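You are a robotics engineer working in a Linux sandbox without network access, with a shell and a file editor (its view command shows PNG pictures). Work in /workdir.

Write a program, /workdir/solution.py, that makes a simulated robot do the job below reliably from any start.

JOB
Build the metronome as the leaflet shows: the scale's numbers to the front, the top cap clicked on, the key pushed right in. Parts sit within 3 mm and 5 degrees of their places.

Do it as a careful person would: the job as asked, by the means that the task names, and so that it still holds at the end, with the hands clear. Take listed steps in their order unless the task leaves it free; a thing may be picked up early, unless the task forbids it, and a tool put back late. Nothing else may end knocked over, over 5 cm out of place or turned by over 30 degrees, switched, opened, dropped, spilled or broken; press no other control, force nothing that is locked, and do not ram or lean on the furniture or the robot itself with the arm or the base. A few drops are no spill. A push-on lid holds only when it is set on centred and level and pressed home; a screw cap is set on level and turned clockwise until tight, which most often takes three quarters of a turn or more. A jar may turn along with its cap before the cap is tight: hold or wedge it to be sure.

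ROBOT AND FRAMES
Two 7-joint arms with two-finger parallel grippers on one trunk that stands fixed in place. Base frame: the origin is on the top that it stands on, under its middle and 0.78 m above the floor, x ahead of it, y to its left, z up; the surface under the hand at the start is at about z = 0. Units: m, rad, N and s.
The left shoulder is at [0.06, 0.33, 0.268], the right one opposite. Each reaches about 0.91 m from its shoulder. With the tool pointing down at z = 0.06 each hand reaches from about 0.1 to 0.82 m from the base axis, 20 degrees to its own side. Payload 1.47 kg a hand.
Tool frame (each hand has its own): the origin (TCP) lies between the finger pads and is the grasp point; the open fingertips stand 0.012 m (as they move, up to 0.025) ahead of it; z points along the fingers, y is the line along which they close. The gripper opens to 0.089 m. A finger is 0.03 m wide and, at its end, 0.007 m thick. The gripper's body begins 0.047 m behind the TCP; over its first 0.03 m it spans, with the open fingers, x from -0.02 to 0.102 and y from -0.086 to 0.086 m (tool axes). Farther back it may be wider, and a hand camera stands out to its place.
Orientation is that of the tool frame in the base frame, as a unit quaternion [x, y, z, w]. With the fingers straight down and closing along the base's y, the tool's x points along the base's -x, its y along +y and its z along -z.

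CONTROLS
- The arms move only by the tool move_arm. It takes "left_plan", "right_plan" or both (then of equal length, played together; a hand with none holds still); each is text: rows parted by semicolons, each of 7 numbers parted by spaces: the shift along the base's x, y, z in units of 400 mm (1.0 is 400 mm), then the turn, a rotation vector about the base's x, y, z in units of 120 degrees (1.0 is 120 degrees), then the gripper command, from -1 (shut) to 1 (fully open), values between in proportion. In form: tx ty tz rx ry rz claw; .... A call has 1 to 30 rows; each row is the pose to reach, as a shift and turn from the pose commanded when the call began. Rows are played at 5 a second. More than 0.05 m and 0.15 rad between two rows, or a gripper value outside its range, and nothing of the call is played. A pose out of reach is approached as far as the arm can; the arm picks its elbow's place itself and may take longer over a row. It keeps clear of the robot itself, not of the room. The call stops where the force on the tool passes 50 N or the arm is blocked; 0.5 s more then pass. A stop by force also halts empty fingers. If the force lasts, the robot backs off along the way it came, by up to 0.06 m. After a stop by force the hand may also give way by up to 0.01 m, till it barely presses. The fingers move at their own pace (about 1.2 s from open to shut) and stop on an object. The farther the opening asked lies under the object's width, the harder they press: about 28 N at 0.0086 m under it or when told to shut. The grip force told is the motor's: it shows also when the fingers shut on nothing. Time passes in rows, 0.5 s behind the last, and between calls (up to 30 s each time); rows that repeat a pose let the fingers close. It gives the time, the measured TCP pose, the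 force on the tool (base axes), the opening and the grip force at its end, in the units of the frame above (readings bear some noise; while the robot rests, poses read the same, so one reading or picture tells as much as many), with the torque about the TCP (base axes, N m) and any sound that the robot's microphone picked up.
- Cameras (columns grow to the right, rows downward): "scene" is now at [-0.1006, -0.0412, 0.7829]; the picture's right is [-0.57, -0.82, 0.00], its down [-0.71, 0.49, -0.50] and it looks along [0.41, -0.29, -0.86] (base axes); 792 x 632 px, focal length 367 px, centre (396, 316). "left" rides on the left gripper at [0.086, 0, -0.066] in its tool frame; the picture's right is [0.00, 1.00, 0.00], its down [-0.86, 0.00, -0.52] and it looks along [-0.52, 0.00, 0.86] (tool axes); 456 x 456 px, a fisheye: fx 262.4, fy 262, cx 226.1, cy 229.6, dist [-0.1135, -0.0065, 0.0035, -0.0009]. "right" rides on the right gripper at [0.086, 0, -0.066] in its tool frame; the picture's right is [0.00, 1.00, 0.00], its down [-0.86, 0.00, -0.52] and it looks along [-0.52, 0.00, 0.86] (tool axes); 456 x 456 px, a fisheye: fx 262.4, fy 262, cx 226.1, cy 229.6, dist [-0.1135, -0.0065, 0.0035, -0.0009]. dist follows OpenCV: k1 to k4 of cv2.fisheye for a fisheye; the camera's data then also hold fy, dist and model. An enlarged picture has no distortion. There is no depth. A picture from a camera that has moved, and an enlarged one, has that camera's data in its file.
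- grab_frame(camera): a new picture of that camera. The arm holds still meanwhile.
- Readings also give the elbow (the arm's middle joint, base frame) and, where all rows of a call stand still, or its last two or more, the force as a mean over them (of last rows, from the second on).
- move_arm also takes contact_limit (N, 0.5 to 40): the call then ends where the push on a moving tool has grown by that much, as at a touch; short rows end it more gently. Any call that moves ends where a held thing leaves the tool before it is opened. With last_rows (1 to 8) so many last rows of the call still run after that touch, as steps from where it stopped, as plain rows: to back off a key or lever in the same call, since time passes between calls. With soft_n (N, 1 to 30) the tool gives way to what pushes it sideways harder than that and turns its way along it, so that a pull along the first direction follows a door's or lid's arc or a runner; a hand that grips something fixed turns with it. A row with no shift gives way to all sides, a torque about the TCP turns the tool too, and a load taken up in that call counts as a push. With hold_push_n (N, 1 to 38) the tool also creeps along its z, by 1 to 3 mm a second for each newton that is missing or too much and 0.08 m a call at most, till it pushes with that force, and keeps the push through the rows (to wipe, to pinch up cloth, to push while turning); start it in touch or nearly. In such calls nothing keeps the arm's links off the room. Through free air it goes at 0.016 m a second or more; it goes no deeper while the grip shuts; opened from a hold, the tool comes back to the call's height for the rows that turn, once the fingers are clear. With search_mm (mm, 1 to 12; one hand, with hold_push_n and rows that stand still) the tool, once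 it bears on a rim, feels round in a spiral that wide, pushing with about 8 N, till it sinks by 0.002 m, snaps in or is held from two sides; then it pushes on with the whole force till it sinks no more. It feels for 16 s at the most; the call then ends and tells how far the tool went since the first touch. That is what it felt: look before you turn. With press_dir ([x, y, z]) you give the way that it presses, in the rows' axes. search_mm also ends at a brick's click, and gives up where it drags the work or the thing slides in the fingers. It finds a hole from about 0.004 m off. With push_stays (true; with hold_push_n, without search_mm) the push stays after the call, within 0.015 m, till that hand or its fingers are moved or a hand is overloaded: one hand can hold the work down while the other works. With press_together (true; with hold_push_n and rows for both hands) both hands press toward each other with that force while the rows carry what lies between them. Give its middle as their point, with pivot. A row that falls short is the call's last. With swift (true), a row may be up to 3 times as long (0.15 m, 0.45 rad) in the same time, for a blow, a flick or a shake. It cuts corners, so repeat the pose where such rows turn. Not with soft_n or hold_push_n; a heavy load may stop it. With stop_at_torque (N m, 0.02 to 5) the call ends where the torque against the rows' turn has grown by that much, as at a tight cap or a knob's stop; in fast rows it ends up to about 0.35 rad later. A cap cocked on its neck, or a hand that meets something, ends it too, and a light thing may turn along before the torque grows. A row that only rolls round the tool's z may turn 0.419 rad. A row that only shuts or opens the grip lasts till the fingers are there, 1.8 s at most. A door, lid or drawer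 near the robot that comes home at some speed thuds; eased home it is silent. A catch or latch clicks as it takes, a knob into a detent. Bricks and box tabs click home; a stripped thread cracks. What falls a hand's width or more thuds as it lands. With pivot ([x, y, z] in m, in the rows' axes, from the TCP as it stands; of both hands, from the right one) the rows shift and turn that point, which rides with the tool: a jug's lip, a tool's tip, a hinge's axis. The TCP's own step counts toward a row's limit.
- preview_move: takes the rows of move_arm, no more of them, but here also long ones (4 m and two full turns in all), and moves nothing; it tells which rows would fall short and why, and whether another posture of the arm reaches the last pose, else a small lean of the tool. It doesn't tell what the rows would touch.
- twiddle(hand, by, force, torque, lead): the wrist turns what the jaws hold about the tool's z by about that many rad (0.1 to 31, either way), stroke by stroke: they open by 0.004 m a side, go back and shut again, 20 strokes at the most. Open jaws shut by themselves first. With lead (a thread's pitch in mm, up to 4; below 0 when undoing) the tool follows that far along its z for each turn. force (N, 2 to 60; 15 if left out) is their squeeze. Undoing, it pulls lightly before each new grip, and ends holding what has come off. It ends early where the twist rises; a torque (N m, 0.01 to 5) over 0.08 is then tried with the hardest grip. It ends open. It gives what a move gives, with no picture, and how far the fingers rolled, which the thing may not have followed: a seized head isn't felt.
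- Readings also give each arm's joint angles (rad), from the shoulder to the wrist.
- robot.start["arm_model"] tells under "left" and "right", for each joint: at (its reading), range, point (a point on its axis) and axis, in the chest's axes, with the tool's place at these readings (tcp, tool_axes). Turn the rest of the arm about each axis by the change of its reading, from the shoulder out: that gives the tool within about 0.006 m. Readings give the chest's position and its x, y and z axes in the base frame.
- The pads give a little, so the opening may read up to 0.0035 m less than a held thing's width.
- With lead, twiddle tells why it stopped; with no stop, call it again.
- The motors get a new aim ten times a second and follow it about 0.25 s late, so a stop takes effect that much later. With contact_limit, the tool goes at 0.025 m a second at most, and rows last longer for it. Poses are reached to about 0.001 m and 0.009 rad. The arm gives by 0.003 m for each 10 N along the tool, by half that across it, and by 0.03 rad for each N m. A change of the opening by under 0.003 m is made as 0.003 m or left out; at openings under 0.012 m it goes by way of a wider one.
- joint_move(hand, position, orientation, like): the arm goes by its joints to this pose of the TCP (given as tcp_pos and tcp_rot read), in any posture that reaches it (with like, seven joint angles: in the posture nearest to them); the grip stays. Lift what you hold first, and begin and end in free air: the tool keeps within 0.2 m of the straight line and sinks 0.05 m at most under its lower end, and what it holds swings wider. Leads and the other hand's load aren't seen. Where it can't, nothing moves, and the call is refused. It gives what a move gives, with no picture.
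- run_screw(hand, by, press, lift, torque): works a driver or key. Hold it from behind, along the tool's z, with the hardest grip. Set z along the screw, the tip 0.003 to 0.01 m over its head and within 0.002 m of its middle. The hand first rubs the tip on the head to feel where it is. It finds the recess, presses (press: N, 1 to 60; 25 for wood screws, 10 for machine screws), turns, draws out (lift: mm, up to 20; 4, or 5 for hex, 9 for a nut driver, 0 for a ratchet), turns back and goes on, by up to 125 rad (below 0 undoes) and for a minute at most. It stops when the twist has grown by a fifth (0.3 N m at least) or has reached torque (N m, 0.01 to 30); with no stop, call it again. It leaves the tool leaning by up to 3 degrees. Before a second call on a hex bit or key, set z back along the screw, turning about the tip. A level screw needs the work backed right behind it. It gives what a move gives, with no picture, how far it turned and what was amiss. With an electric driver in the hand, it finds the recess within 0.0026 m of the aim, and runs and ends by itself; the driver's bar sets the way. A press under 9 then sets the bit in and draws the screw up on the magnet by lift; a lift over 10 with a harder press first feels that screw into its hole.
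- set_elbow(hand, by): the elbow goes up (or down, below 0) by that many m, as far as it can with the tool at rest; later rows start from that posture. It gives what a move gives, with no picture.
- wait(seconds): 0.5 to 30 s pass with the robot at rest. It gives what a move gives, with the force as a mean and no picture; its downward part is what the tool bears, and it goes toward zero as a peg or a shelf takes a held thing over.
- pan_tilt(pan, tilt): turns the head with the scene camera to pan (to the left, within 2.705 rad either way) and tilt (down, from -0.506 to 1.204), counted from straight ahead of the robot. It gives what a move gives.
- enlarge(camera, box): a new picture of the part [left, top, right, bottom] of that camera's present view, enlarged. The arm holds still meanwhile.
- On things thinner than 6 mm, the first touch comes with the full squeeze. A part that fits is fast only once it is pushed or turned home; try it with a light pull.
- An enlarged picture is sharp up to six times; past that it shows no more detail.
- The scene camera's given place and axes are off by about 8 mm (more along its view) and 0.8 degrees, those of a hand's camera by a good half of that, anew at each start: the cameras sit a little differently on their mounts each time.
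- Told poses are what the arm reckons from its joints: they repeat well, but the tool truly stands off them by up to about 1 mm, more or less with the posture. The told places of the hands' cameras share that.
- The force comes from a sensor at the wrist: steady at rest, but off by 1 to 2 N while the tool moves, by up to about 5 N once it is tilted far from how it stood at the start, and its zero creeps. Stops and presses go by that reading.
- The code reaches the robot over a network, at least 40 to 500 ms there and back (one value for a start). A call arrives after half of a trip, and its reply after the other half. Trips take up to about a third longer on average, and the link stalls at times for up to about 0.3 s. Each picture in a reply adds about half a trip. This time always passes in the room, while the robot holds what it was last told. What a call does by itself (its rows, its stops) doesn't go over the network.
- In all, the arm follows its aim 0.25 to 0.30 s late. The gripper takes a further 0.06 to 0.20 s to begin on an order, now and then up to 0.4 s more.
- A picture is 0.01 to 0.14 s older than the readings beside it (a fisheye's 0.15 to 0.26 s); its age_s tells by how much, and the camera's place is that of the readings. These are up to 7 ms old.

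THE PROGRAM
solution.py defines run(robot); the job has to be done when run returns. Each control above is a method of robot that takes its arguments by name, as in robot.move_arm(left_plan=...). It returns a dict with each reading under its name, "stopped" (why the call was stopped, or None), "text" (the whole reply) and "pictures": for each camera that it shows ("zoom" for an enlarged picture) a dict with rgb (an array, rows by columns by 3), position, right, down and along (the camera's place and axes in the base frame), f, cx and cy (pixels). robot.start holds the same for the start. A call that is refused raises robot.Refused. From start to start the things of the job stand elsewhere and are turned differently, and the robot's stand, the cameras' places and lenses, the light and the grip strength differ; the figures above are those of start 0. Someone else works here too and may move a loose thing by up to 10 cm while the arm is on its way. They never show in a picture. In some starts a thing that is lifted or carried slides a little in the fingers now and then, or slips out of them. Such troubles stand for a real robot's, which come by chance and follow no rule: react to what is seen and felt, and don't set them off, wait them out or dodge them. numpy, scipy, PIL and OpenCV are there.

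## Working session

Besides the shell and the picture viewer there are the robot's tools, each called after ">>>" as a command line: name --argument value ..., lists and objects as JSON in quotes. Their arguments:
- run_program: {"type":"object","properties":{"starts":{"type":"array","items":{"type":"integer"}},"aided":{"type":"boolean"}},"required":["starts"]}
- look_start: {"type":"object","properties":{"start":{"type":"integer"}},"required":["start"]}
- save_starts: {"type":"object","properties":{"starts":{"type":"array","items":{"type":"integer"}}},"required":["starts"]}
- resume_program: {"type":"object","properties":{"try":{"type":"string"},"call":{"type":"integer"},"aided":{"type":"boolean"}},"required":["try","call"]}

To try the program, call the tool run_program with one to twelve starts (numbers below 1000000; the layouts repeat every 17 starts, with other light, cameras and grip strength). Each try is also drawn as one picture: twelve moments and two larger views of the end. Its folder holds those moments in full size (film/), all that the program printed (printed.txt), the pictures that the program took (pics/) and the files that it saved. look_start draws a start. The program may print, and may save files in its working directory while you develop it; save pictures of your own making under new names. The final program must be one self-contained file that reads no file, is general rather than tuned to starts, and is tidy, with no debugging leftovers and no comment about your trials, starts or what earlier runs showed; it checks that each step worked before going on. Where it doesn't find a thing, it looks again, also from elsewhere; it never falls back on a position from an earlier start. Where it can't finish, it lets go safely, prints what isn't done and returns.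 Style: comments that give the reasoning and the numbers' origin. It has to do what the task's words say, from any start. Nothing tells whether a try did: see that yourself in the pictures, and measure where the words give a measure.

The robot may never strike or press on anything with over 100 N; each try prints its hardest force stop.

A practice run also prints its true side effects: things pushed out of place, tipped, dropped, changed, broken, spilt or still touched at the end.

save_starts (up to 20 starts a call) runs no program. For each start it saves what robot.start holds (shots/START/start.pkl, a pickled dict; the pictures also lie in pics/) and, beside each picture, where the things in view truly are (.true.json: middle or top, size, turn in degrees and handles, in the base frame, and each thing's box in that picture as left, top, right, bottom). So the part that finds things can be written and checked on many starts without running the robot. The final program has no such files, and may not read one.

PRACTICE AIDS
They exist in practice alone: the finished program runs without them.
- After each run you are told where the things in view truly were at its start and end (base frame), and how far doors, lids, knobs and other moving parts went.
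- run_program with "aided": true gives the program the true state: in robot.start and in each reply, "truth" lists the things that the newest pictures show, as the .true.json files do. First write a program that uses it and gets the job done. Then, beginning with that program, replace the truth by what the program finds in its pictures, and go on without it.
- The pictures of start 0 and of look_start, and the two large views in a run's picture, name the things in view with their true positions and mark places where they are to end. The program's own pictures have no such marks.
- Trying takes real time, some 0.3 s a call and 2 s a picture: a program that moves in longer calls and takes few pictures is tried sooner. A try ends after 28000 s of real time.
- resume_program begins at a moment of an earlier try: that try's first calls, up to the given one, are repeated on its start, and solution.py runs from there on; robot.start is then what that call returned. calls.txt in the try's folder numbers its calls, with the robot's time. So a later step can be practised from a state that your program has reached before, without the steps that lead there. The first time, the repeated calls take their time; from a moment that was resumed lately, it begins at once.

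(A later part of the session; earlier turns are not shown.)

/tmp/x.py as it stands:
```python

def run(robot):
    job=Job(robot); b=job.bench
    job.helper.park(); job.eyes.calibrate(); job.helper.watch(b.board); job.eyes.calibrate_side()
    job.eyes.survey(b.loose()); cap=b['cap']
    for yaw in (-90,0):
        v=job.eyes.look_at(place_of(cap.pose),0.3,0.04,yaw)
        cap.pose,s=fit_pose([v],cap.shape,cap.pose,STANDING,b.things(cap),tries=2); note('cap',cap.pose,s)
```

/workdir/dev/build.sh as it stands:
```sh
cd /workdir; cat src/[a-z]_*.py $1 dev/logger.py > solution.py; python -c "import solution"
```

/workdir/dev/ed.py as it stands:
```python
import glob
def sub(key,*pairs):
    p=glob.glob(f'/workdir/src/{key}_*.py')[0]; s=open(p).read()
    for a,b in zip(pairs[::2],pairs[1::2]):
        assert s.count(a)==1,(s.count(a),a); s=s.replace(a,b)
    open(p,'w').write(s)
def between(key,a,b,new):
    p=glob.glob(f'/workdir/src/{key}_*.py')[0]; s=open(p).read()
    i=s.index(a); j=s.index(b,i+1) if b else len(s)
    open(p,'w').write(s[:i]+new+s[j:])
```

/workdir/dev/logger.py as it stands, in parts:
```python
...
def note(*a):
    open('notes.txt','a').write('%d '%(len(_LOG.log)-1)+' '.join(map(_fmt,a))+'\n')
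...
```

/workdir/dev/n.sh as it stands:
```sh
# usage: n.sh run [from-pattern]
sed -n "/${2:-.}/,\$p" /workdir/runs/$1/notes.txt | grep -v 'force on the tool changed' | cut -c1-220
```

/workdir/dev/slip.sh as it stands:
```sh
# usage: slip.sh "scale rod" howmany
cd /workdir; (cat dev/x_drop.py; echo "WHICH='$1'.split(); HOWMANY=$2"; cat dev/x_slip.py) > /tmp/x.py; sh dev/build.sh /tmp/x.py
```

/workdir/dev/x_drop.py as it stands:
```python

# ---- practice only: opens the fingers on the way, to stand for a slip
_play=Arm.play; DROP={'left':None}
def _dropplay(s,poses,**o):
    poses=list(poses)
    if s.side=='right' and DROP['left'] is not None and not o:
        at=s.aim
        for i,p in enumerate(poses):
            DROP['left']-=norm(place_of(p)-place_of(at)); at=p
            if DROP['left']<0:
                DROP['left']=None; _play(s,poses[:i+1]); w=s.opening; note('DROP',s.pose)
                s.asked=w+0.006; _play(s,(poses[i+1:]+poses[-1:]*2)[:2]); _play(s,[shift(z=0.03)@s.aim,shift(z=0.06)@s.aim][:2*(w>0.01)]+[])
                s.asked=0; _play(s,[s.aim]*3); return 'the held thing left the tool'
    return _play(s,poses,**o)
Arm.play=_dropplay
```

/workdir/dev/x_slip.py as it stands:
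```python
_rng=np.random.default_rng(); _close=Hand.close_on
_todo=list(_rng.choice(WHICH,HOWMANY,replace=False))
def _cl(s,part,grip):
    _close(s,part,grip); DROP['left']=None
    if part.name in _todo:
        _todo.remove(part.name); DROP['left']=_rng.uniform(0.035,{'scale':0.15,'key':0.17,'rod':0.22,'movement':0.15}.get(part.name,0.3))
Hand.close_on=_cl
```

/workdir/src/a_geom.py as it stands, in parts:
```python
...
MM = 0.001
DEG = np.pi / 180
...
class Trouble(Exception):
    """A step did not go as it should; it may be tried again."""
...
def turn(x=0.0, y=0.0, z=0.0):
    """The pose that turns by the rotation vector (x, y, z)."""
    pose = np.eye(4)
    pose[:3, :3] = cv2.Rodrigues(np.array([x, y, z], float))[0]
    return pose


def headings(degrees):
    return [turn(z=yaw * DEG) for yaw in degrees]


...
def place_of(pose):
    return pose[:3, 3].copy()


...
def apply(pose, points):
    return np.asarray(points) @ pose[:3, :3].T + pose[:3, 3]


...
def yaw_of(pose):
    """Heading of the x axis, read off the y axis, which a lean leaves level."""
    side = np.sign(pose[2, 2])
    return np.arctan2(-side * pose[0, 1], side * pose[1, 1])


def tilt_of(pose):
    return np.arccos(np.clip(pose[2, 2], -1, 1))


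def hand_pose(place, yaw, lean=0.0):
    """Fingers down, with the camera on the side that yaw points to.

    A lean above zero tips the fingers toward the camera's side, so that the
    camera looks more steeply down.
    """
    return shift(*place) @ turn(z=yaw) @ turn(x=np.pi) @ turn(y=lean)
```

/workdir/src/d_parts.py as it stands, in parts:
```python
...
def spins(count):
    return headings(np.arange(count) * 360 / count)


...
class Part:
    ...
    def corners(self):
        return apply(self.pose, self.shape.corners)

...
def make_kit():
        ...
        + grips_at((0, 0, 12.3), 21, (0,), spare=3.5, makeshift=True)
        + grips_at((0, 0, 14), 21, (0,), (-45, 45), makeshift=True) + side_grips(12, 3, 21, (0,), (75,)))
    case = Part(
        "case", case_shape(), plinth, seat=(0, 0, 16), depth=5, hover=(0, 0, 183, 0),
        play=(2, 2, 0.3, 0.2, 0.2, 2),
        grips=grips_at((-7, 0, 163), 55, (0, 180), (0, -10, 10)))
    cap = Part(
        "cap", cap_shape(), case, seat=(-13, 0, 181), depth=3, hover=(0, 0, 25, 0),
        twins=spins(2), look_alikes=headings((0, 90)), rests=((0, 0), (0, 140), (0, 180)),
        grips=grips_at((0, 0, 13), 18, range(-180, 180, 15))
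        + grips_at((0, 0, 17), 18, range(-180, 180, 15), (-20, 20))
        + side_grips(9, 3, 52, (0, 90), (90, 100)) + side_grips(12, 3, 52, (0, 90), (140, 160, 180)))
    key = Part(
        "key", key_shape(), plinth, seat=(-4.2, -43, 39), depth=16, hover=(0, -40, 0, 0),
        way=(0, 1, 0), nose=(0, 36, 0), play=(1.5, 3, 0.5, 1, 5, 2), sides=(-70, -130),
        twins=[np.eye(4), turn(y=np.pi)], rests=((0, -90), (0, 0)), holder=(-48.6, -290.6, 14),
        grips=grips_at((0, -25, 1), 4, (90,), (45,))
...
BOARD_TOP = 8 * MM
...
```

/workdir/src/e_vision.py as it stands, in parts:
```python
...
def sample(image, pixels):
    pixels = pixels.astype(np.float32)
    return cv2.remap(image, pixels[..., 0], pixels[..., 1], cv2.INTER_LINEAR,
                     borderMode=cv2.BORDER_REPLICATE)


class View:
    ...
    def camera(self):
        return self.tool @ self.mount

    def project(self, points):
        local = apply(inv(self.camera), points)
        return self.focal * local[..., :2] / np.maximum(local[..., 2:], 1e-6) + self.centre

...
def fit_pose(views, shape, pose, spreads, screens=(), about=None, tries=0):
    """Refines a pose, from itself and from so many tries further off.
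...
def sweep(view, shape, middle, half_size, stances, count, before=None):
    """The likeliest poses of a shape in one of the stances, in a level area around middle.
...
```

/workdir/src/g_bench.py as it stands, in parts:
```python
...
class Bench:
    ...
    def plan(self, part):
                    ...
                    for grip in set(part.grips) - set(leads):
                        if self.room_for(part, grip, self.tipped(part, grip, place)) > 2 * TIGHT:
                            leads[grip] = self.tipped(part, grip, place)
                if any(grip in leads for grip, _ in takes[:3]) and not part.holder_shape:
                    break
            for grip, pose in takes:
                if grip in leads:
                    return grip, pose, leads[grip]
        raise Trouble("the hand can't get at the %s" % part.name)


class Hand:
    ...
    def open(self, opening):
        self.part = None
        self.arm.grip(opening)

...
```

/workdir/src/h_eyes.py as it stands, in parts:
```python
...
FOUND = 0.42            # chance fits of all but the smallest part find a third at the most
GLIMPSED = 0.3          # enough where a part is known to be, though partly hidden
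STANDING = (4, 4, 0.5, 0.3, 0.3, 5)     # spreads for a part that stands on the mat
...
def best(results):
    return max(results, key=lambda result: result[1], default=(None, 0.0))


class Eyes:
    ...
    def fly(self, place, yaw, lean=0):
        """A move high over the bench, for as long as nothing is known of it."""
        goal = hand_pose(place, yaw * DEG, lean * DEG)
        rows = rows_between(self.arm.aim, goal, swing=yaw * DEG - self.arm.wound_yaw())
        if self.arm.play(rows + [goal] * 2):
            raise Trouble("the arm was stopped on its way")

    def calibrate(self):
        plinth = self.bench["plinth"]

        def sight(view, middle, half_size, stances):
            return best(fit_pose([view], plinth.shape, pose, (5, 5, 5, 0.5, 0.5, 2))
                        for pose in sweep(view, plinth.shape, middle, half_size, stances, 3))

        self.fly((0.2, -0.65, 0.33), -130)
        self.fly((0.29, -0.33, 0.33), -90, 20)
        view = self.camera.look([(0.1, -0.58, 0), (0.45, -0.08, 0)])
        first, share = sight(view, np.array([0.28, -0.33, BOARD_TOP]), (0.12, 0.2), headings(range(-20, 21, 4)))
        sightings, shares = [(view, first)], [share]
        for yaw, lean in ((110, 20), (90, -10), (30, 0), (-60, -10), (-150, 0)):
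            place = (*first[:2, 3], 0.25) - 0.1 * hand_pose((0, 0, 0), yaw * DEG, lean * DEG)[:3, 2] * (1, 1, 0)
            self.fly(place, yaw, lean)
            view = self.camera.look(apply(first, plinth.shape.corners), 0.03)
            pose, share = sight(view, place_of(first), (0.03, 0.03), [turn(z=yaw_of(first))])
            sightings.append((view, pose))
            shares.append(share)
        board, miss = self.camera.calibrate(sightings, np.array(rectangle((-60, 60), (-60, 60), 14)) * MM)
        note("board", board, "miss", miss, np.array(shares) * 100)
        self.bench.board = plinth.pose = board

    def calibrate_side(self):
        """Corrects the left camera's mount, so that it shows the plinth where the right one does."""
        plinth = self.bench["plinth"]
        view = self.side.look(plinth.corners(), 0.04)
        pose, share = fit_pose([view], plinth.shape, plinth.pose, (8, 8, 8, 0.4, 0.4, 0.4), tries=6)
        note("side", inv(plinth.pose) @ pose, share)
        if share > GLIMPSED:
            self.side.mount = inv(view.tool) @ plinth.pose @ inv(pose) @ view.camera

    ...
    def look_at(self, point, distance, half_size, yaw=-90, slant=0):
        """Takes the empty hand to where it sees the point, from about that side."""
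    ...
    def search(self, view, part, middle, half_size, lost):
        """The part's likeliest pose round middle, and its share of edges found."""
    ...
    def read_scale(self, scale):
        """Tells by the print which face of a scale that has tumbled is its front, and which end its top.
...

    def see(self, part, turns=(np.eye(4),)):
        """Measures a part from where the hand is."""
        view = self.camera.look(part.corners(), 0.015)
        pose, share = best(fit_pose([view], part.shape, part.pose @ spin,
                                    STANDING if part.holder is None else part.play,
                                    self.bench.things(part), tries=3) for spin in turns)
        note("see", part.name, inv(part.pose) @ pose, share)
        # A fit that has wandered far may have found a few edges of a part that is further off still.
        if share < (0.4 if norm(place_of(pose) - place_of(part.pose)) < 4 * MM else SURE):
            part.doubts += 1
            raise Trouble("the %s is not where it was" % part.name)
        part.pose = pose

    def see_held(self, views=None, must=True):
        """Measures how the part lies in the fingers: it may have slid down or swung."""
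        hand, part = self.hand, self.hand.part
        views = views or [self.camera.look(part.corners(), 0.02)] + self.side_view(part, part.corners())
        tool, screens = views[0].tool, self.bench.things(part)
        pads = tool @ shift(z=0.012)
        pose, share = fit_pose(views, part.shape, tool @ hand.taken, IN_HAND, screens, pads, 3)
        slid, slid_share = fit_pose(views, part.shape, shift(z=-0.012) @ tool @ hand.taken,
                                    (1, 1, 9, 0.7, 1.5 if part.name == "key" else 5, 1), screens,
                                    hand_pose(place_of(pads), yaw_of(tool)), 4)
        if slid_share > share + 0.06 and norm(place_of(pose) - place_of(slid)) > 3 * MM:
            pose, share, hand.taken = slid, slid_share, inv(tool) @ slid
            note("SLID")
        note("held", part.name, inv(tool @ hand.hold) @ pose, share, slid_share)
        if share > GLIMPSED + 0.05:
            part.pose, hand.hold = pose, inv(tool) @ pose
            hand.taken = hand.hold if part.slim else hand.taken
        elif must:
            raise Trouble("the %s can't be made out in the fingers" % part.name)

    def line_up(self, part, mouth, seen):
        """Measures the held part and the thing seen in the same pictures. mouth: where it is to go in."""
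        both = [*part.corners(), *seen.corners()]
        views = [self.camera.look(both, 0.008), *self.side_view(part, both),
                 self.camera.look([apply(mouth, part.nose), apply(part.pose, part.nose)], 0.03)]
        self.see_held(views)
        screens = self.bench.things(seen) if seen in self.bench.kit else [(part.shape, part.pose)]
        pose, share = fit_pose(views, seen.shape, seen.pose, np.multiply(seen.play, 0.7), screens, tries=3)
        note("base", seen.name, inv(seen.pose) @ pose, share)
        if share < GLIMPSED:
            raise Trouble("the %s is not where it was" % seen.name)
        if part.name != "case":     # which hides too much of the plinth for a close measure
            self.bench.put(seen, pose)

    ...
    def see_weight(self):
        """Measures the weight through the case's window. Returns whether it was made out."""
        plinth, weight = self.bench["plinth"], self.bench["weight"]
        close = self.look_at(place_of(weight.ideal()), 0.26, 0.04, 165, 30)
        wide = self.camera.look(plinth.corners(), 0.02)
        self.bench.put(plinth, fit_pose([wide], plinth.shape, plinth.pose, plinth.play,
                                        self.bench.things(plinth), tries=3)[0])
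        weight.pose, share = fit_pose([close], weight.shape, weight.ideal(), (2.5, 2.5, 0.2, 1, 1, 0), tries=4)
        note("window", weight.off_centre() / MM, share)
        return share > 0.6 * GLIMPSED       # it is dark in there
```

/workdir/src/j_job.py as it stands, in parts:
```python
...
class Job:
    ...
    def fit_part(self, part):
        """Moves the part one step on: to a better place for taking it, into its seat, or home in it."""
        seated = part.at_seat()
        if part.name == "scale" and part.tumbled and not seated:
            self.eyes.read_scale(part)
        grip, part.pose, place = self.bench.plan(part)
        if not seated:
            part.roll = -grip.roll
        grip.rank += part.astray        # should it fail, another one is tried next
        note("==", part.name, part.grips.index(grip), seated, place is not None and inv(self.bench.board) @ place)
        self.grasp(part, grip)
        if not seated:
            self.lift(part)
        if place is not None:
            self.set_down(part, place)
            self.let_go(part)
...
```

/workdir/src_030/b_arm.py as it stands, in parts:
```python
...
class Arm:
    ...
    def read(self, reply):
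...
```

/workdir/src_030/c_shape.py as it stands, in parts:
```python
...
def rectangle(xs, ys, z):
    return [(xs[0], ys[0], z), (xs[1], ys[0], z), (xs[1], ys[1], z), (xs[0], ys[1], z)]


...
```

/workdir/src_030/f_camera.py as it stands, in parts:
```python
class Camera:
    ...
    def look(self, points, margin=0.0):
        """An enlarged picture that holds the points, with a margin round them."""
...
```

```bash
cd /workdir && python - <<'E'
import glob,re,collections,numpy as np
D=collections.defaultdict(list); C=[]
for f in sorted(glob.glob('runs/02[5-9]*/notes.txt')+glob.glob('runs/03[0234]*/notes.txt')):
    prev=''
    for l in open(f):
        w=l.split()
        if len(w)<2: continue
        if w[1] in('check','base','see'): D[(w[1],w[2],'proud' in prev)].append(float(w[-1]))
        if w[1]=='held': D[(w[1],w[2],0)].append(float(w[-2]))
        if w[1] in('window','side'): D[(w[1],'',0)].append(float(w[-1]))
        if w[1]=='board': m=re.search(r'miss (\S+) \[(.*)\]',l); C.append([float(m[1]),min(map(float,m[2].split())),float(m[2].split()[0])])
        prev=l
for k in sorted(D): v=sorted(D[k]); print(k,len(v),v[:6],v[len(v)//2])
C=np.array(C); print(C.min(0),C.max(0))
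E
```

```text
('base', 'case', False) 24 [0.57, 0.59, 0.62, 0.64, 0.66, 0.67] 0.71
('base', 'movement', False) 49 [0.59, 0.6, 0.61, 0.61, 0.62, 0.62] 0.66
('base', 'plinth', False) 78 [0.39, 0.4, 0.43, 0.43, 0.44, 0.44] 0.55
('base', 'rod', False) 30 [0.47, 0.51, 0.52, 0.53, 0.54, 0.54] 0.59
('check', 'cap', True) 24 [0.42, 0.44, 0.44, 0.48, 0.5, 0.5] 0.53
('check', 'case', False) 24 [0.54, 0.59, 0.59, 0.6, 0.6, 0.6] 0.66
('check', 'case', True) 23 [0.56, 0.58, 0.59, 0.62, 0.63, 0.64] 0.66
('check', 'key', True) 24 [0.28, 0.32, 0.41, 0.41, 0.42, 0.43] 0.48
('check', 'movement', False) 29 [0.48, 0.48, 0.5, 0.51, 0.52, 0.52] 0.54
('check', 'movement', True) 24 [0.49, 0.51, 0.53, 0.56, 0.56, 0.57] 0.6
('check', 'plinth', False) 64 [0.48, 0.52, 0.53, 0.53, 0.55, 0.55] 0.64
('check', 'rod', False) 26 [0.47, 0.49, 0.5, 0.53, 0.53, 0.53] 0.57
('check', 'rod', True) 23 [0.5, 0.53, 0.54, 0.54, 0.55, 0.56] 0.59
('check', 'scale', False) 49 [0.52, 0.56, 0.56, 0.57, 0.58, 0.58] 0.63
('check', 'scale', True) 27 [0.55, 0.59, 0.6, 0.6, 0.61, 0.61] 0.65
('check', 'weight', True) 26 [0.47, 0.52, 0.53, 0.54, 0.54, 0.54] 0.59
('held', 'cap', 0) 48 [0.44, 0.47, 0.53, 0.54, 0.54, 0.57] 0.66
('held', 'case', 0) 55 [0.55, 0.58, 0.58, 0.6, 0.62, 0.62] 0.76
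('held', 'key', 0) 51 [0.44, 0.49, 0.51, 0.53, 0.55, 0.55] 0.63
('held', 'movement', 0) 62 [0.67, 0.67, 0.67, 0.69, 0.69, 0.69] 0.74
('held', 'rod', 0) 70 [0.45, 0.48, 0.48, 0.48, 0.49, 0.49] 0.57
('held', 'scale', 0) 54 [0.6, 0.61, 0.65, 0.66, 0.67, 0.68] 0.75
('held', 'weight', 0) 86 [0.33, 0.39, 0.4, 0.41, 0.43, 0.44] 0.65
('see', 'cap', False) 48 [0.45, 0.56, 0.57, 0.58, 0.58, 0.58] 0.65
('see', 'case', False) 53 [0.37, 0.45, 0.45, 0.58, 0.61, 0.61] 0.73
('see', 'key', False) 50 [0.51, 0.51, 0.54, 0.55, 0.55, 0.55] 0.62
('see', 'movement', False) 67 [0.07, 0.11, 0.28, 0.7, 0.71, 0.72] 0.78
('see', 'rod', False) 48 [0.61, 0.61, 0.62, 0.65, 0.65, 0.65] 0.71
('see', 'scale', False) 48 [0.72, 0.73, 0.73, 0.74, 0.74, 0.75] 0.82
('see', 'weight', False) 59 [0.08, 0.56, 0.59, 0.59, 0.6, 0.6] 0.68
('side', '', 0) 35 [0.5, 0.51, 0.51, 0.52, 0.53, 0.54] 0.56
('window', '', 0) 17 [0.2, 0.32, 0.33, 0.34, 0.34, 0.37] 0.59
[ 0.46 52.4  52.4 ] [ 1.5 62.9 64.7]
```

```bash
cd /workdir && cat > /tmp/e.py <<'E'
exec(open('/workdir/dev/ed.py').read())
sub('h','GLIMPSED = 0.3          #','GLIMPSED = 0.35         #',
'if share > GLIMPSED + 0.05:','if share > GLIMPSED:',
'''        if share < GLIMPSED:
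            raise Trouble("the %s is not where it was" % seen.name)''','''        if share < GLIMPSED - 0.05:     # it lies in the hand's shadow
            raise Trouble("the %s is not where it was" % seen.name)''',
'share > 0.6 * GLIMPSED       #','share > GLIMPSED / 2     #',
'''    def see(self, part, turns=(np.eye(4),)):
        """Measures a part from where the hand is."""
        view = self.camera.look(part.corners(), 0.015)
''','''    def read_cap(self, cap):
        """Tells which of the cap's sides is the longer. Like the case's top, it is 0.6 mm off square."""
        view = self.look_at(place_of(cap.pose), 0.3, 0.04)
        self.see(cap, view=view)
        strip = np.array([[(x, y, 8) for x in np.arange(23, 30, 0.1)] for y in np.arange(-20, 20, 0.2)]) * MM

        def rim(spin):
            """Where the wood's red ends. The bevel's glint makes it fall once before, further in."""
            red, green, _ = sample(view.rgb, view.project(apply(cap.pose @ spin, strip))).mean(axis=0).T
            redness = (red - green) / (red + green + 30)
            fall = np.maximum(redness[:-4] - redness[4:], 0)
            return np.flatnonzero(fall >= 0.4 * fall.max())[-1]

        back, left, front, right = map(rim, spins(4))
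        note("rim", back + front - left - right)
        if back + front < left + right:
            cap.pose = cap.pose @ turn(z=90 * DEG)

    def see(self, part, turns=(np.eye(4),), view=None):
        """Measures a part from where the hand is."""
        view = view or self.camera.look(part.corners(), 0.015)
''')
between('h','    def calibrate(self):','    def calibrate_side','''    def sightings(self, x, y):
        """Seeks the plinth from over (x, y), then looks at it from all round. Returns views with its poses."""
        shape, sightings = self.bench["plinth"].shape, []

        def sight(view, middle, half_size, stances):
            pose, share = best(fit_pose([view], shape, pose, (5, 5, 5, 0.5, 0.5, 2))
                               for pose in sweep(view, shape, middle, half_size, stances, 3))
            note("sight", share)
            if share > FOUND:
                sightings.append((view, pose))
            return pose

        self.fly((x, y, 0.33), -90, 20)
        first = sight(self.camera.look([(0.1, y - 0.25, 0), (0.45, y + 0.25, 0)]),
                      np.array([0.28, y, BOARD_TOP]), (0.12, 0.2), headings(range(-20, 21, 4)))
        for yaw, lean in ((110, 20), (90, -10), (30, 0), (-60, -10), (-150, 0)) if sightings else ():
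            fingers = hand_pose((0, 0, 0), yaw * DEG, lean * DEG)[:2, 2]
            self.fly((*first[:2, 3] - 0.1 * fingers, 0.25), yaw, lean)
            sight(self.camera.look(apply(first, shape.corners), 0.03),
                  place_of(first), (0.03, 0.03), [turn(z=yaw_of(first))])
        return sightings

    def calibrate(self):
        """Finds the plinth, and with it the board and the right camera's true mount."""
        self.fly((0.2, -0.65, 0.33), -130)
        # The work lies before the right arm: straight ahead of it, or to one side.
        for x, y in ((0.29, -0.33), (0.29, -0.48), (0.23, -0.26)):
            self.camera.mount = self.camera.told_mount
            sightings = self.sightings(x, y)
            if len(sightings) >= 4:
                board, miss = self.camera.calibrate(sightings, np.array(rectangle((-60, 60), (-60, 60), 14)) * MM)
                note("board", board, "miss", miss)
                if miss < 3:        # pixels; a false sighting is off by tens of them
                    self.bench.board = self.bench["plinth"].pose = board
                    return
        raise Trouble("the plinth is not to be seen")

''')
sub('d',"twins=spins(2), look_alikes=headings((0, 90)), rests","twins=spins(2), rests")
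sub('j','''            self.eyes.read_scale(part)
''','''            self.eyes.read_scale(part)
        if part.name == "cap" and tilt_of(part.pose) < 10 * DEG and not seated:
            self.eyes.read_cap(part)
''')
sub('g','''        raise Trouble("the hand can't get at''','''        part.tries += 3         # a new look seldom changes that
        raise Trouble("the hand can't get at''')
E
python /tmp/e.py; sh dev/slip.sh "scale rod" 1
```

```text
(no output)
```

>>> run_program --starts '[0,3,4,10,12,13]' --aided true

```text
start 0: the program ran to its end; ended at 601 s after 305 calls; force stops 0; side effects: none; picture: runs/035_start0/film.png
truly, at the start (base frame, m): clockwork movement middle [0.211, -0.015, 0.028], turned 26.0 degrees; tempo scale middle [0.309, -0.175, 0.083], turned -90.0 degrees; pendulum rod middle [0.302, -0.103, 0.086], turned -90.0 degrees; sliding weight middle [0.221, -0.147, 0.016], turned 131.0 degrees; pyramid case middle [0.233, -0.477, 0.1], turned -25.0 degrees; winding key middle [0.211, -0.601, 0.022], turned -90.0 degrees; top cap middle [0.31, -0.601, 0.022], turned 94.0 degrees; battery tester middle [0.592, 0.07, 0.563], turned 7.0 degrees; mug middle [0.588, -0.119, 0.588], turned -95.0 degrees; desk calculator seven button middle [0.541, -0.261, 0.561], slid to -0.0 (shut 0.0, open 0.003); desk calculator eight button middle [0.566, -0.258, 0.561], slid to -0.0 (shut 0.0, open 0.003); desk calculator four button middle [0.544, -0.287, 0.561], slid to -0.0 (shut 0.0, open 0.003); silver bangle middle [0.28, -0.82, 0.006], turned 0.0 degrees; desk calculator middle [0.582, -0.275, 0.549], turned 7.0 degrees; bench lamp middle [0.501, 0.01, 0.228], turned -90.0 degrees; ultrasonic cleaner start button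 middle [0.407, -0.72, 0.048], slid to -0.0 (shut 0.0, open 0.003)
truly, at the end (base frame, m): clockwork movement middle [0.258, -0.309, 0.044], turned -92.0 degrees; tempo scale middle [0.256, -0.309, 0.127], turned -92.0 degrees; pendulum rod middle [0.24, -0.31, 0.115], turned -107.0 degrees; sliding weight middle [0.239, -0.311, 0.135], turned 77.0 degrees; pyramid case middle [0.259, -0.31, 0.116], turned -90.0 degrees; winding key middle [0.254, -0.353, 0.047], turned -91.0 degrees; top cap middle [0.247, -0.31, 0.219], turned -90.0 degrees; ultrasonic cleaner lid middle [0.497, -0.66, 0.124], turned to -0.0 degrees (shut 0.0, open 100.0); ultrasonic cleaner start button middle [0.407, -0.72, 0.048], slid to -0.0 (shut 0.0, open 0.003); ultrasonic cleaner middle [0.478, -0.66, 0.06], turned -90.0 degrees; leaflet middle [0.45, -0.31, 0.154], turned -90.0 degrees; metronome plinth middle [0.26, -0.31, 0.023], turned -90.0 degrees; battery tester middle [0.592, 0.07, 0.563], turned 7.0 degrees; battery tester contact spring middle [0.574, 0.04, 0.574], slid to -0.0 (shut 0.0, open 0.002); project board middle [0.259, -0.31, 0.019], turned -90.0 degrees; cell phone middle [0.595, 0.047, 0.545], turned -75.0 degrees
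truly, parts that move: desk calculator seven button slides from 0 (shut) to 3 (open) mm: -0 at the start, -0 to -0 on the way, -0 at the end; desk calculator eight button slides from 0 (shut) to 3 (open) mm: -0 at the start, -0 to -0 on the way, -0 at the end; desk calculator four button slides from 0 (shut) to 3 (open) mm: -0 at the start, -0 to -0 on the way, -0 at the end; ultrasonic cleaner start button slides from 0 (shut) to 3 (open) mm: -0 at the start, -0 to -0 on the way, -0 at the end; ultrasonic cleaner lid turns from 0 (shut) to 100 (open) degrees: -0 at the start, -0 to -0 on the way, -0 at the end; bench lamp switch slides from 0 (shut) to 2 (open) mm: -0 at the start, -0 to -0 on the way, -0 at the end; battery tester contact spring slides from 0 (shut) to 2 (open) mm: -0 at the start, -0 to -0 on the way, -0 at the end
Trying again: the rod slipped out of the fingers.
The metronome is built.

start 3: the program ran to its end; ended at 956 s after 439 calls; force stops 0; side effects: none; picture: runs/035_start3/film.png
truly, at the start (base frame, m): clockwork movement middle [0.269, -0.115, 0.028], turned -158.0 degrees; tempo scale middle [0.309, -0.275, 0.083], turned -90.0 degrees; pendulum rod middle [0.302, -0.203, 0.086], turned -90.0 degrees; sliding weight middle [0.211, -0.181, 0.016], turned -33.0 degrees; pyramid case middle [0.252, -0.557, 0.1], turned -114.0 degrees; winding key middle [0.211, -0.701, 0.022], turned -90.0 degrees; top cap middle [0.297, -0.695, 0.022], turned -90.0 degrees; cell phone middle [0.588, -0.05, 0.545], turned -90.0 degrees; battery tester middle [0.591, -0.026, 0.563], turned -8.0 degrees; mug middle [0.588, -0.219, 0.588], turned -95.0 degrees; bench lamp middle [0.501, -0.09, 0.228], turned -90.0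 degrees; desk calculator seven button middle [0.545, -0.354, 0.561], slid to -0.0 (shut 0.0, open 0.003); desk calculator eight button middle [0.571, -0.352, 0.561], slid to -0.0 (shut 0.0, open 0.003); desk calculator four button middle [0.546, -0.38, 0.561], slid to -0.0 (shut 0.0, open 0.003); desk calculator nine button middle [0.597, -0.351, 0.561], slid to -0.0 (shut 0.0, open 0.003)
truly, at the end (base frame, m): clockwork movement middle [0.258, -0.409, 0.044], turned -92.0 degrees; tempo scale middle [0.255, -0.408, 0.127], turned -91.0 degrees; pendulum rod middle [0.239, -0.41, 0.115], turned -105.0 degrees; sliding weight middle [0.239, -0.411, 0.135], turned 58.0 degrees; pyramid case middle [0.259, -0.408, 0.116], turned -90.0 degrees; winding key middle [0.255, -0.453, 0.047], turned -90.0 degrees; top cap middle [0.247, -0.408, 0.219], turned -90.0 degrees; rechargeable battery middle [0.557, 0.081, 0.547], turned -86.0 degrees; ultrasonic cleaner lid middle [0.497, -0.76, 0.124], turned to -0.0 degrees (shut 0.0, open 100.0); ultrasonic cleaner start button middle [0.407, -0.82, 0.048], slid to -0.0 (shut 0.0, open 0.003); ultrasonic cleaner middle [0.478, -0.76, 0.06], turned -90.0 degrees; leaflet middle [0.45, -0.41, 0.154], turned -90.0 degrees; metronome plinth middle [0.26, -0.41, 0.023], turned -90.0 degrees; project board middle [0.259, -0.41, 0.019], turned -90.0 degrees; battery tester middle [0.591, -0.026, 0.563], turned -8.0 degrees; cell phone middle [0.588, -0.05, 0.545], turned -90.0 degrees
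truly, parts that move: desk calculator seven button slides from 0 (shut) to 3 (open) mm: -0 at the start, -0 to -0 on the way, -0 at the end; desk calculator eight button slides from 0 (shut) to 3 (open) mm: -0 at the start, -0 to -0 on the way, -0 at the end; desk calculator four button slides from 0 (shut) to 3 (open) mm: -0 at the start, -0 to -0 on the way, -0 at the end; desk calculator nine button slides from 0 (shut) to 3 (open) mm: -0 at the start, -0 to -0 on the way, -0 at the end; ultrasonic cleaner lid turns from 0 (shut) to 100 (open) degrees: -0 at the start, -0 to -0 on the way, -0 at the end; ultrasonic cleaner start button slides from 0 (shut) to 3 (open) mm: -0 at the start, -0 to -0 on the way, -0 at the end; desk calculator one button slides from 0 (shut) to 3 (open) mm: -0 at the start, -0 to -0 on the way, -0 at the end; desk calculator clear button slides from 0 (shut) to 3 (open) mm: -0 at the start, -0 to -0 on the way, -0 at the end
Trying again: the movement is not where it was.
Trying again: the scale slipped out of the fingers.
Trying again: the hand can't get at the scale.
The metronome is built.

start 4: the program ran to its end; ended at 1206 s after 480 calls; force stops 0; side effects: none; picture: runs/035_start4/film.png
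truly, at the start (base frame, m): clockwork movement middle [0.219, -0.022, 0.028], turned 157.0 degrees; tempo scale middle [0.309, -0.175, 0.083], turned -90.0 degrees; pendulum rod middle [0.302, -0.103, 0.086], turned -90.0 degrees; sliding weight middle [0.252, -0.09, 0.016], turned -81.0 degrees; pyramid case middle [0.271, -0.485, 0.1], turned -96.0 degrees; winding key middle [0.211, -0.601, 0.022], turned -90.0 degrees; top cap middle [0.296, -0.595, 0.022], turned -90.0 degrees; mug middle [0.588, -0.119, 0.588], turned -95.0 degrees; silver bangle middle [0.28, -0.82, 0.006], turned 0.0 degrees; desk calculator middle [0.588, -0.275, 0.549], turned 11.0 degrees; bench lamp middle [0.501, 0.01, 0.228], turned -90.0 degrees; ultrasonic cleaner start button middle [0.407, -0.72, 0.048], slid to -0.0 (shut 0.0, open 0.003); running medal middle [0.36, -0.83, 0.003], turned 0.0 degrees; denim patch middle [0.263, -0.996, 0.001], its own corners [[0.198, -1.065, 0.001], [0.326, -1.058, 0.005], [0.325, -0.931, 0.001], [0.197, -0.937, 0.001]], 100% lying open; leaflet middle [0.45, -0.31, 0.154], turned -90.0 degrees
truly, at the end (base frame, m): clockwork movement middle [0.258, -0.308, 0.044], turned -92.0 degrees; tempo scale middle [0.256, -0.308, 0.127], turned -92.0 degrees; pendulum rod middle [0.24, -0.31, 0.115], turned 68.0 degrees; sliding weight middle [0.24, -0.312, 0.135], turned -126.0 degrees; pyramid case middle [0.259, -0.309, 0.116], turned -90.0 degrees; winding key middle [0.254, -0.352, 0.046], turned -92.0 degrees; top cap middle [0.247, -0.309, 0.219], turned -90.0 degrees; ultrasonic cleaner lid middle [0.497, -0.66, 0.124], turned to -0.0 degrees (shut 0.0, open 100.0); ultrasonic cleaner start button middle [0.407, -0.72, 0.048], slid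 to -0.0 (shut 0.0, open 0.003); ultrasonic cleaner middle [0.478, -0.66, 0.06], turned -90.0 degrees; leaflet middle [0.45, -0.31, 0.154], turned -90.0 degrees; metronome plinth middle [0.26, -0.309, 0.023], turned -90.0 degrees; battery tester middle [0.577, 0.042, 0.563], turned 9.0 degrees; project board middle [0.259, -0.31, 0.019], turned -90.0 degrees; battery tester contact spring middle [0.561, 0.01, 0.574], slid to -0.0 (shut 0.0, open 0.002); cell phone middle [0.581, 0.018, 0.545], turned -73.0 degrees
truly, parts that move: ultrasonic cleaner start button slides from 0 (shut) to 3 (open) mm: -0 at the start, -0 to -0 on the way, -0 at the end; ultrasonic cleaner lid turns from 0 (shut) to 100 (open) degrees: -0 at the start, -0 to -0 on the way, -0 at the end; bench lamp switch slides from 0 (shut) to 2 (open) mm: -0 at the start, -0 to -0 on the way, -0 at the end; battery tester contact spring slides from 0 (shut) to 2 (open) mm: -0 at the start, -0 to -0 on the way, -0 at the end
Trying again: the rod slipped out of the fingers.
The metronome is built.

start 10: the program ran to its end; ended at 589 s after 247 calls; force stops 0; side effects: none; picture: runs/035_start10/film.png
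truly, at the start (base frame, m): clockwork movement middle [0.22, -0.185, 0.028], turned -82.0 degrees; tempo scale middle [0.309, -0.175, 0.083], turned -90.0 degrees; pendulum rod middle [0.302, -0.103, 0.086], turned -90.0 degrees; sliding weight middle [0.197, -0.021, 0.016], turned -98.0 degrees; pyramid case middle [0.27, -0.439, 0.1], turned 91.0 degrees; winding key middle [0.211, -0.601, 0.022], turned -90.0 degrees; top cap middle [0.278, -0.591, 0.022], turned 126.0 degrees; battery tester middle [0.587, 0.052, 0.563], turned 5.0 degrees; mug middle [0.588, -0.119, 0.588], turned -95.0 degrees; desk calculator seven button middle [0.549, -0.255, 0.561], slid to -0.0 (shut 0.0, open 0.003); desk calculator eight button middle [0.575, -0.254, 0.561], slid to -0.0 (shut 0.0, open 0.003); desk calculator four button middle [0.55, -0.281, 0.561], slid to -0.0 (shut 0.0, open 0.003); desk calculator nine button middle [0.601, -0.254, 0.561], slid to -0.0 (shut 0.0, open 0.003); desk calculator middle [0.588, -0.272, 0.549], turned 1.0 degrees; desk calculator five button middle [0.576, -0.28, 0.561], slid to -0.0 (shut 0.0, open 0.003); desk calculator one button middle [0.55, -0.307, 0.561], slid to -0.0 (shut 0.0, open 0.003)
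truly, at the end (base frame, m): clockwork movement middle [0.258, -0.31, 0.044], turned -90.0 degrees; tempo scale middle [0.312, -0.308, 0.026], turned -142.0 degrees; pendulum rod middle [0.302, -0.103, 0.086], turned -90.0 degrees; sliding weight middle [0.197, -0.021, 0.016], turned -98.0 degrees; pyramid case middle [0.27, -0.439, 0.1], turned 91.0 degrees; winding key middle [0.211, -0.601, 0.022], turned -90.0 degrees; leaflet middle [0.45, -0.31, 0.154], turned -90.0 degrees; metronome plinth middle [0.26, -0.31, 0.023], turned -90.0 degrees; project board middle [0.259, -0.31, 0.019], turned -90.0 degrees; battery tester middle [0.587, 0.052, 0.563], turned 5.0 degrees; battery tester contact spring middle [0.568, 0.022, 0.574], slid to -0.0 (shut 0.0, open 0.002); cell phone middle [0.589, 0.029, 0.545], turned -78.0 degrees; bench lamp middle [0.501, 0.01, 0.228], turned -90.0 degrees; charging pad cord middle [0.626, -0.176, 0.029]; charging pad plug middle [0.688, -0.18, 0.15], turned -90.0 degrees; battery tester test button middle [0.609, 0.034, 0.576], slid to -0.0 (shut 0.0, open 0.003)
truly, parts that move: desk calculator seven button slides from 0 (shut) to 3 (open) mm: -0 at the start, -0 to -0 on the way, -0 at the end; desk calculator eight button slides from 0 (shut) to 3 (open) mm: -0 at the start, -0 to -0 on the way, -0 at the end; desk calculator four button slides from 0 (shut) to 3 (open) mm: -0 at the start, -0 to -0 on the way, -0 at the end; desk calculator nine button slides from 0 (shut) to 3 (open) mm: -0 at the start, -0 to -0 on the way, -0 at the end; desk calculator five button slides from 0 (shut) to 3 (open) mm: -0 at the start, -0 to -0 on the way, -0 at the end; desk calculator one button slides from 0 (shut) to 3 (open) mm: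 -0 at the start, -0 to -0 on the way, -0 at the end; ultrasonic cleaner start button slides from 0 (shut) to 3 (open) mm: -0 at the start, -0 to -0 on the way, -0 at the end; ultrasonic cleaner lid turns from 0 (shut) to 100 (open) degrees: -0 at the start, -0 to -0 on the way, -0 at the end
Trying again: the scale slipped out of the fingers.
Trying again: the fingers shut to 0.0 mm on the scale.
Trying again: the fingers shut to 0.0 mm on the scale.
Trying again: the hand can't get at the scale.
Trying again: the hand can't get at the scale.
Trying again: the hand can't get at the scale.
Stopped: the hand can't get at the scale. Not fitted: scale, rod, weight, case, cap, key.

start 12: the program ran to its end; ended at 519 s after 193 calls; force stops 0; side effects: none; picture: runs/035_start12/film.png
truly, at the start (base frame, m): clockwork movement middle [0.2, -0.106, 0.028], turned 147.0 degrees; tempo scale middle [0.309, -0.175, 0.083], turned -90.0 degrees; pendulum rod middle [0.302, -0.103, 0.086], turned -90.0 degrees; sliding weight middle [0.196, -0.03, 0.016], turned 44.0 degrees; pyramid case middle [0.2, -0.471, 0.1], turned -93.0 degrees; winding key middle [0.211, -0.601, 0.022], turned -90.0 degrees; top cap middle [0.321, -0.59, 0.022], turned 154.0 degrees; mug middle [0.588, -0.119, 0.588], turned -95.0 degrees; bench lamp middle [0.501, 0.01, 0.228], turned -90.0 degrees; silver bangle middle [0.28, -0.82, 0.006], turned 0.0 degrees; leaflet middle [0.45, -0.31, 0.154], turned -90.0 degrees
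truly, at the end (base frame, m): clockwork movement middle [0.257, -0.31, 0.044], turned -90.0 degrees; tempo scale middle [0.332, -0.163, 0.01], turned -8.0 degrees; pendulum rod middle [0.302, -0.103, 0.086], turned -90.0 degrees; sliding weight middle [0.196, -0.03, 0.016], turned 44.0 degrees; pyramid case middle [0.2, -0.471, 0.1], turned -93.0 degrees; top cap middle [0.321, -0.59, 0.022], turned 154.0 degrees; leaflet middle [0.45, -0.31, 0.154], turned -90.0 degrees; metronome plinth middle [0.259, -0.31, 0.023], turned -90.0 degrees; project board middle [0.259, -0.31, 0.019], turned -90.0 degrees; bench lamp middle [0.501, 0.01, 0.228], turned -90.0 degrees; bench lamp switch middle [0.573, -0.037, 0.022], slid to -0.0 (shut 0.0, open 0.002); charging pad plug middle [0.688, -0.18, 0.15], turned -90.0 degrees; battery tester middle [0.592, 0.047, 0.563], turned 5.0 degrees; cell phone middle [0.594, 0.024, 0.545], turned -77.0 degrees; mug middle [0.588, -0.119, 0.588], turned -95.0 degrees; bench lamp plug middle [0.688, 0.1, 0.15], turned -90.0 degrees
truly, parts that move: ultrasonic cleaner start button slides from 0 (shut) to 3 (open) mm: -0 at the start, -0 to -0 on the way, -0 at the end; ultrasonic cleaner lid turns from 0 (shut) to 100 (open) degrees: -0 at the start, -0 to -0 on the way, -0 at the end; bench lamp switch slides from 0 (shut) to 2 (open) mm: -0 at the start, -0 to -0 on the way, -0 at the end
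Trying again: the scale slipped out of the fingers.
Trying again: the hand can't get at the scale.
Trying again: the hand can't get at the scale.
Trying again: the hand can't get at the scale.
Stopped: the hand can't get at the scale. Not fitted: scale, rod, weight, case, cap, key.

start 13: the program ran to its end; ended at 1171 s after 527 calls; force stops 0; side effects: none; picture: runs/035_start13/film.png
truly, at the start (base frame, m): clockwork movement middle [0.23, -0.041, 0.028], turned 107.0 degrees; tempo scale middle [0.309, -0.175, 0.083], turned -90.0 degrees; pendulum rod middle [0.302, -0.103, 0.086], turned -90.0 degrees; sliding weight middle [0.258, -0.207, 0.016], turned -30.0 degrees; pyramid case middle [0.272, -0.485, 0.1], turned -96.0 degrees; winding key middle [0.212, -0.601, 0.022], turned -90.0 degrees; top cap middle [0.297, -0.595, 0.022], turned -90.0 degrees; cell phone middle [0.583, 0.045, 0.545], turned -78.0 degrees; mug middle [0.588, -0.119, 0.588], turned -95.0 degrees; desk calculator middle [0.595, -0.275, 0.549], turned 10.0 degrees; silver bangle middle [0.28, -0.82, 0.006], turned 0.0 degrees; bench lamp middle [0.501, 0.01, 0.228], turned -90.0 degrees; ultrasonic cleaner start button middle [0.407, -0.72, 0.048], slid to -0.0 (shut 0.0, open 0.003); running medal middle [0.36, -0.83, 0.003], turned 0.0 degrees; leaflet middle [0.45, -0.31, 0.154], turned -90.0 degrees
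truly, at the end (base frame, m): clockwork movement middle [0.258, -0.309, 0.044], turned -92.0 degrees; tempo scale middle [0.256, -0.309, 0.127], turned -92.0 degrees; pendulum rod middle [0.239, -0.311, 0.115], turned -105.0 degrees; sliding weight middle [0.24, -0.311, 0.135], turned -68.0 degrees; pyramid case middle [0.258, -0.311, 0.116], turned -90.0 degrees; winding key middle [0.255, -0.353, 0.046], turned -91.0 degrees; top cap middle [0.246, -0.311, 0.219], turned -90.0 degrees; ultrasonic cleaner lid middle [0.497, -0.66, 0.124], turned to -0.0 degrees (shut 0.0, open 100.0); ultrasonic cleaner start button middle [0.407, -0.72, 0.048], slid to -0.0 (shut 0.0, open 0.003); ultrasonic cleaner middle [0.478, -0.66, 0.06], turned -90.0 degrees; leaflet middle [0.45, -0.31, 0.154], turned -90.0 degrees; metronome plinth middle [0.26, -0.31, 0.023], turned -90.0 degrees; battery tester middle [0.581, 0.069, 0.563], turned 4.0 degrees; battery tester contact spring middle [0.562, 0.039, 0.574], slid to -0.0 (shut 0.0, open 0.002); cell phone middle [0.583, 0.045, 0.545], turned -78.0 degrees; project board middle [0.259, -0.31, 0.019], turned -90.0 degrees
truly, parts that move: ultrasonic cleaner start button slides from 0 (shut) to 3 (open) mm: -0 at the start, -0 to -0 on the way, -0 at the end; ultrasonic cleaner lid turns from 0 (shut) to 100 (open) degrees: -0 at the start, -0 to -0 on the way, -0 at the end; bench lamp switch slides from 0 (shut) to 2 (open) mm: -0 at the start, -0 to -0 on the way, -0 at the end; battery tester contact spring slides from 0 (shut) to 2 (open) mm: -0 at the start, -0 to -0 on the way, -0 at the end
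Trying again: the scale slipped out of the fingers.
Trying again: the scale slipped out of the fingers.
The metronome is built.
```

```bash
cd /workdir; for s in 3 4 13; do echo "--- $s"; sh dev/n.sh 035_start$s DROP | grep -v -E ' (find|likely|print|proud|check|off|aim|base|see) ' | sed '/== weight/,$d' | cut -c1-130 | head -48; done
```

```text
--- 3
93 DROP [291.7 -317.9 207.5 109.4 -141.8 -1.4]
95 stop the held thing left the tool
95 TROUBLE the scale slipped out of the fingers
127 hunt scale [335.5 -394.8 17.0] [344.0 -398.5 45.4] 89.72 0.56
136 TROUBLE the hand can't get at the scale
169 hunt scale [332.6 -385.1 17.1] [344.9 -384.3 16.2] 78.12 0.53
178 hunt scale [291.9 -294.4 17.1] [290.3 -319.9 82.5] 1.30 0.56
187 == scale 1 False False
190 down [0.2 0.4 -0.2 -0.1 -0.3 -0.1] [0.3 0.2 0.0]
194 held scale [1.5 -2.1 -0.5 0.1 -0.4 -0.3] 0.74 0.69
198 held scale [-0.4 0.6 0.9 0.8 0.3 -0.1] 0.73 0.71
201 left 11.38 force [0.0 0.0 0.8] at [-0.1 -1.3 11.4 -0.2 0.3 -0.1]
202 stop stopped in row 3 (right hand): it sank and bears again, or is held from two sides; the commanded pose is now the measured
202 search at [1.2 -0.6 -0.6 -0.4 0.0 -0.1]
206 press -0.6:3 -0.6:7 -0.6:3 -0.6:0 force [0.2 -0.1 0.4] True [0.7 -0.2 -0.6 -0.6 0.0 -0.1]
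208 settle [0.5 -0.4 -0.6 -0.1 -0.3 -0.1] [0.5 0.2 0.1]
219 == rod 1 False False
228 held rod [-0.3 -0.2 -1.2 0.3 0.0 -0.1] 0.58 0.58
232 held rod [0.7 0.1 1.1 0.1 -0.1 -0.0] 0.67 0.67
235 left -0.18 force [-0.1 -0.1 0.9] at [0.6 -0.6 -0.2 -0.0 0.1 0.0]
239 press -0.2:3 -0.2:7 -0.2:3 -0.1:1 force [0.4 -0.3 0.9] True [0.9 -0.4 -0.1 -0.2 -0.1 0.0]
241 held rod [-0.3 0.2 -0.4 0.0 0.4 0.0] 0.61 0.60
243 settle [0.6 -0.6 -0.8 -0.4 -0.1 0.0] [0.7 -1.8 0.4]
253 == rod 1 True False
261 press -0.0:2 -0.1:6 0.0:3 0.1:0 force [0.7 0.1 0.1] True [0.0 0.5 0.1 0.6 1.6 1.7]
263 held rod [-0.3 0.0 -0.1 -0.0 0.2 0.0] 0.60 0.60
265 settle [0.3 0.0 0.1 -0.0 -0.1 -0.2] [1.1 -0.9 0.4]
--- 4
102 DROP [277.5 -143.4 211.6 178.0 17.7 0.0]
104 stop the held thing left the tool
104 TROUBLE the rod slipped out of the fingers
136 hunt rod [254.5 -209.6 13.2] [253.9 -210.4 21.2] 82.10 0.59
136 == rod 41 False [-40.0 103.5 5.0 -69.3 69.3 69.3]
141 down [-0.0 0.2 1.7 -0.1 -0.1 -0.1] [0.1 -0.2 -0.5]
145 held rod [0.1 0.6 -0.3 0.3 -0.2 0.0] 0.61 0.61
149 held rod [-0.0 -0.1 -0.1 0.0 0.1 -0.0] 0.53 0.53
151 left 0.09 force [-0.2 -0.2 0.5] at [-0.1 -0.6 0.4 0.2 -0.3 -0.1]
184 hunt rod [220.1 -130.0 13.2] [221.3 -129.7 14.0] 88.54 0.57
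184 == rod 20 False [41.5 204.6 -0.0 0.0 -0.0 135.0]
189 down [-0.9 -0.1 1.5 -0.2 -0.1 0.1] [0.5 0.2 -0.3]
193 held rod [-1.5 -0.1 0.8 -0.5 0.5 -0.4] 0.43 0.41
200 held rod [-1.6 0.3 0.1 0.2 0.6 0.1] 0.49 0.50
203 left 0.89 force [-0.4 -0.1 0.9] at [0.3 -0.9 0.9 -0.0 -0.0 0.0]
205 == rod 0 False False
215 held rod [-1.1 0.8 0.8 0.0 0.6 0.1] 0.63 0.63
219 held rod [-0.0 -0.1 -0.3 -0.1 -0.1 0.0] 0.59 0.59
222 left 0.55 force [-0.1 0.2 0.8] at [0.1 -0.1 0.6 -0.0 0.2 -0.1]
226 press 0.6:3 0.6:6 0.5:3 0.6:1 force [0.3 -0.1 0.9] True [0.1 0.0 0.6 -0.0 0.2 -0.1]
228 held rod [-0.1 0.2 -0.0 0.1 0.0 0.0] 0.61 0.61
230 settle [0.9 -0.5 0.6 -0.2 -0.1 -0.1] [0.5 -0.4 -0.3]
--- 13
78 DROP [284.0 -243.1 211.3 -149.5 -99.2 1.1]
80 stop the held thing left the tool
80 TROUBLE the scale slipped out of the fingers
112 hunt scale [237.8 -271.9 9.9] [234.0 -239.8 17.2] 90.11 0.51
121 hunt scale [235.0 -190.0 10.1] [235.2 -179.3 19.2] 83.65 0.61
130 == scale 49 False [-40.0 105.0 1.9 -69.3 69.3 69.3]
135 down [-0.3 0.1 -1.4 0.1 -0.0 -0.2] [0.0 0.3 0.7]
139 held scale [-1.9 -0.3 1.5 -0.3 0.7 0.1] 0.62 0.60
142 held scale [-1.0 -0.2 0.2 -0.1 0.2 0.0] 0.59 0.60
144 TROUBLE the scale slipped out of the fingers
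177 hunt scale [225.0 -134.3 10.0] [226.4 -132.5 10.3] 90.06 0.68
186 == scale 32 False [47.0 134.5 0.0 -0.0 0.0 0.0]
192 down [0.4 0.5 -0.5 -0.1 -0.0 -0.1] [0.4 0.0 -0.6]
196 held scale [-0.0 -0.3 0.1 -0.1 -0.2 0.1] 0.59 0.59
202 held scale [0.7 -0.4 0.1 -0.2 -0.3 0.3] 0.74 0.73
205 left 20.09 force [0.3 -0.1 0.5] at [1.0 0.9 20.1 0.3 -0.1 -0.1]
209 left 20.14 force [0.5 -0.3 0.6] at [0.7 1.9 20.1 0.3 -0.2 -0.1]
213 left 20.04 force [0.0 -0.1 0.5] at [1.3 0.7 20.0 0.3 -0.2 -0.1]
217 left 19.98 force [0.7 -0.2 0.9] at [0.1 0.1 20.0 0.1 -0.3 -0.0]
221 left 20.10 force [0.3 -0.2 0.9] at [1.3 -0.3 20.1 -0.3 -0.1 -0.1]
224 left 20.06 force [0.2 -0.1 0.1] at [-0.4 -0.1 20.1 -0.2 0.1 0.0]
228 left 20.14 force [0.5 0.2 1.0] at [1.2 -0.6 20.1 0.1 -0.4 -0.0]
234 held scale [-4.2 -1.4 0.1 -0.6 1.6 0.3] 0.77 0.77
237 left 0.22 force [0.2 -0.3 0.9] at [0.4 -0.1 0.2 -0.1 -0.2 0.2]
248 == scale 1 False False
257 held scale [-0.9 1.4 0.4 0.3 0.1 -0.4] 0.72 0.71
261 held scale [-0.0 -0.0 0.0 0.1 -0.0 -0.5] 0.71 0.71
264 left 12.09 force [0.1 -0.1 0.8] at [0.1 -0.1 12.1 0.1 0.1 0.2]
265 stop stopped in row 3 (right hand): it sank and bears again, or is held from two sides; the commanded pose is now the measured
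265 search at [0.0 0.1 0.3 -0.7 -1.2 0.2]
268 press 0.3:3 0.5:7 0.3:2 force [0.2 0.1 2.5] True [0.4 0.1 0.3 -0.5 -1.4 -0.0]
270 settle [1.2 0.2 0.2 0.0 -0.1 0.2] [-0.6 -0.3 -0.2]
281 == rod 0 False False
290 held rod [-0.0 0.5 -0.0 0.0 -0.3 0.1] 0.59 0.59
294 held rod [0.1 -0.1 -0.0 -0.2 0.1 0.0] 0.53 0.53
296 left 25.70 force [-0.1 0.0 0.9] at [0.2 -1.1 25.7 -0.2 0.3 -0.2]
297 stop stopped in row 3 (right hand): it sank and bears again, or is held from two sides; the commanded pose is now the measured
297 search at [2.7 0.6 -0.1 -0.0 -0.2 -0.4]
301 press -0.1:3 -0.3:7 -0.4:3 -0.4:1 force [0.7 0.2 0.9] True [2.6 0.7 -0.4 -0.0 -0.2 -0.4]
303 held rod [-1.5 -0.4 0.4 0.0 0.3 -0.1] 0.52 0.53
305 settle [-0.5 0.1 0.2 0.0 0.1 0.2] [-0.1 -0.6 -0.2]
315 == rod 0 True False
324 press -0.1:2 -0.1:4 -0.2:8 -0.1:4 -0.0:2 force [1.1 0.4 2.3] True [0.9 1.6 -0.0 3.1 -0.6 0.6]
326 held rod [-0.0 -1.0 -0.2 -0.2 -0.1 -0.1] 0.58 0.57
328 settle [0.4 -0.3 -0.3 -0.2 0.0 -0.1] [0.3 -1.4 -0.5]
```

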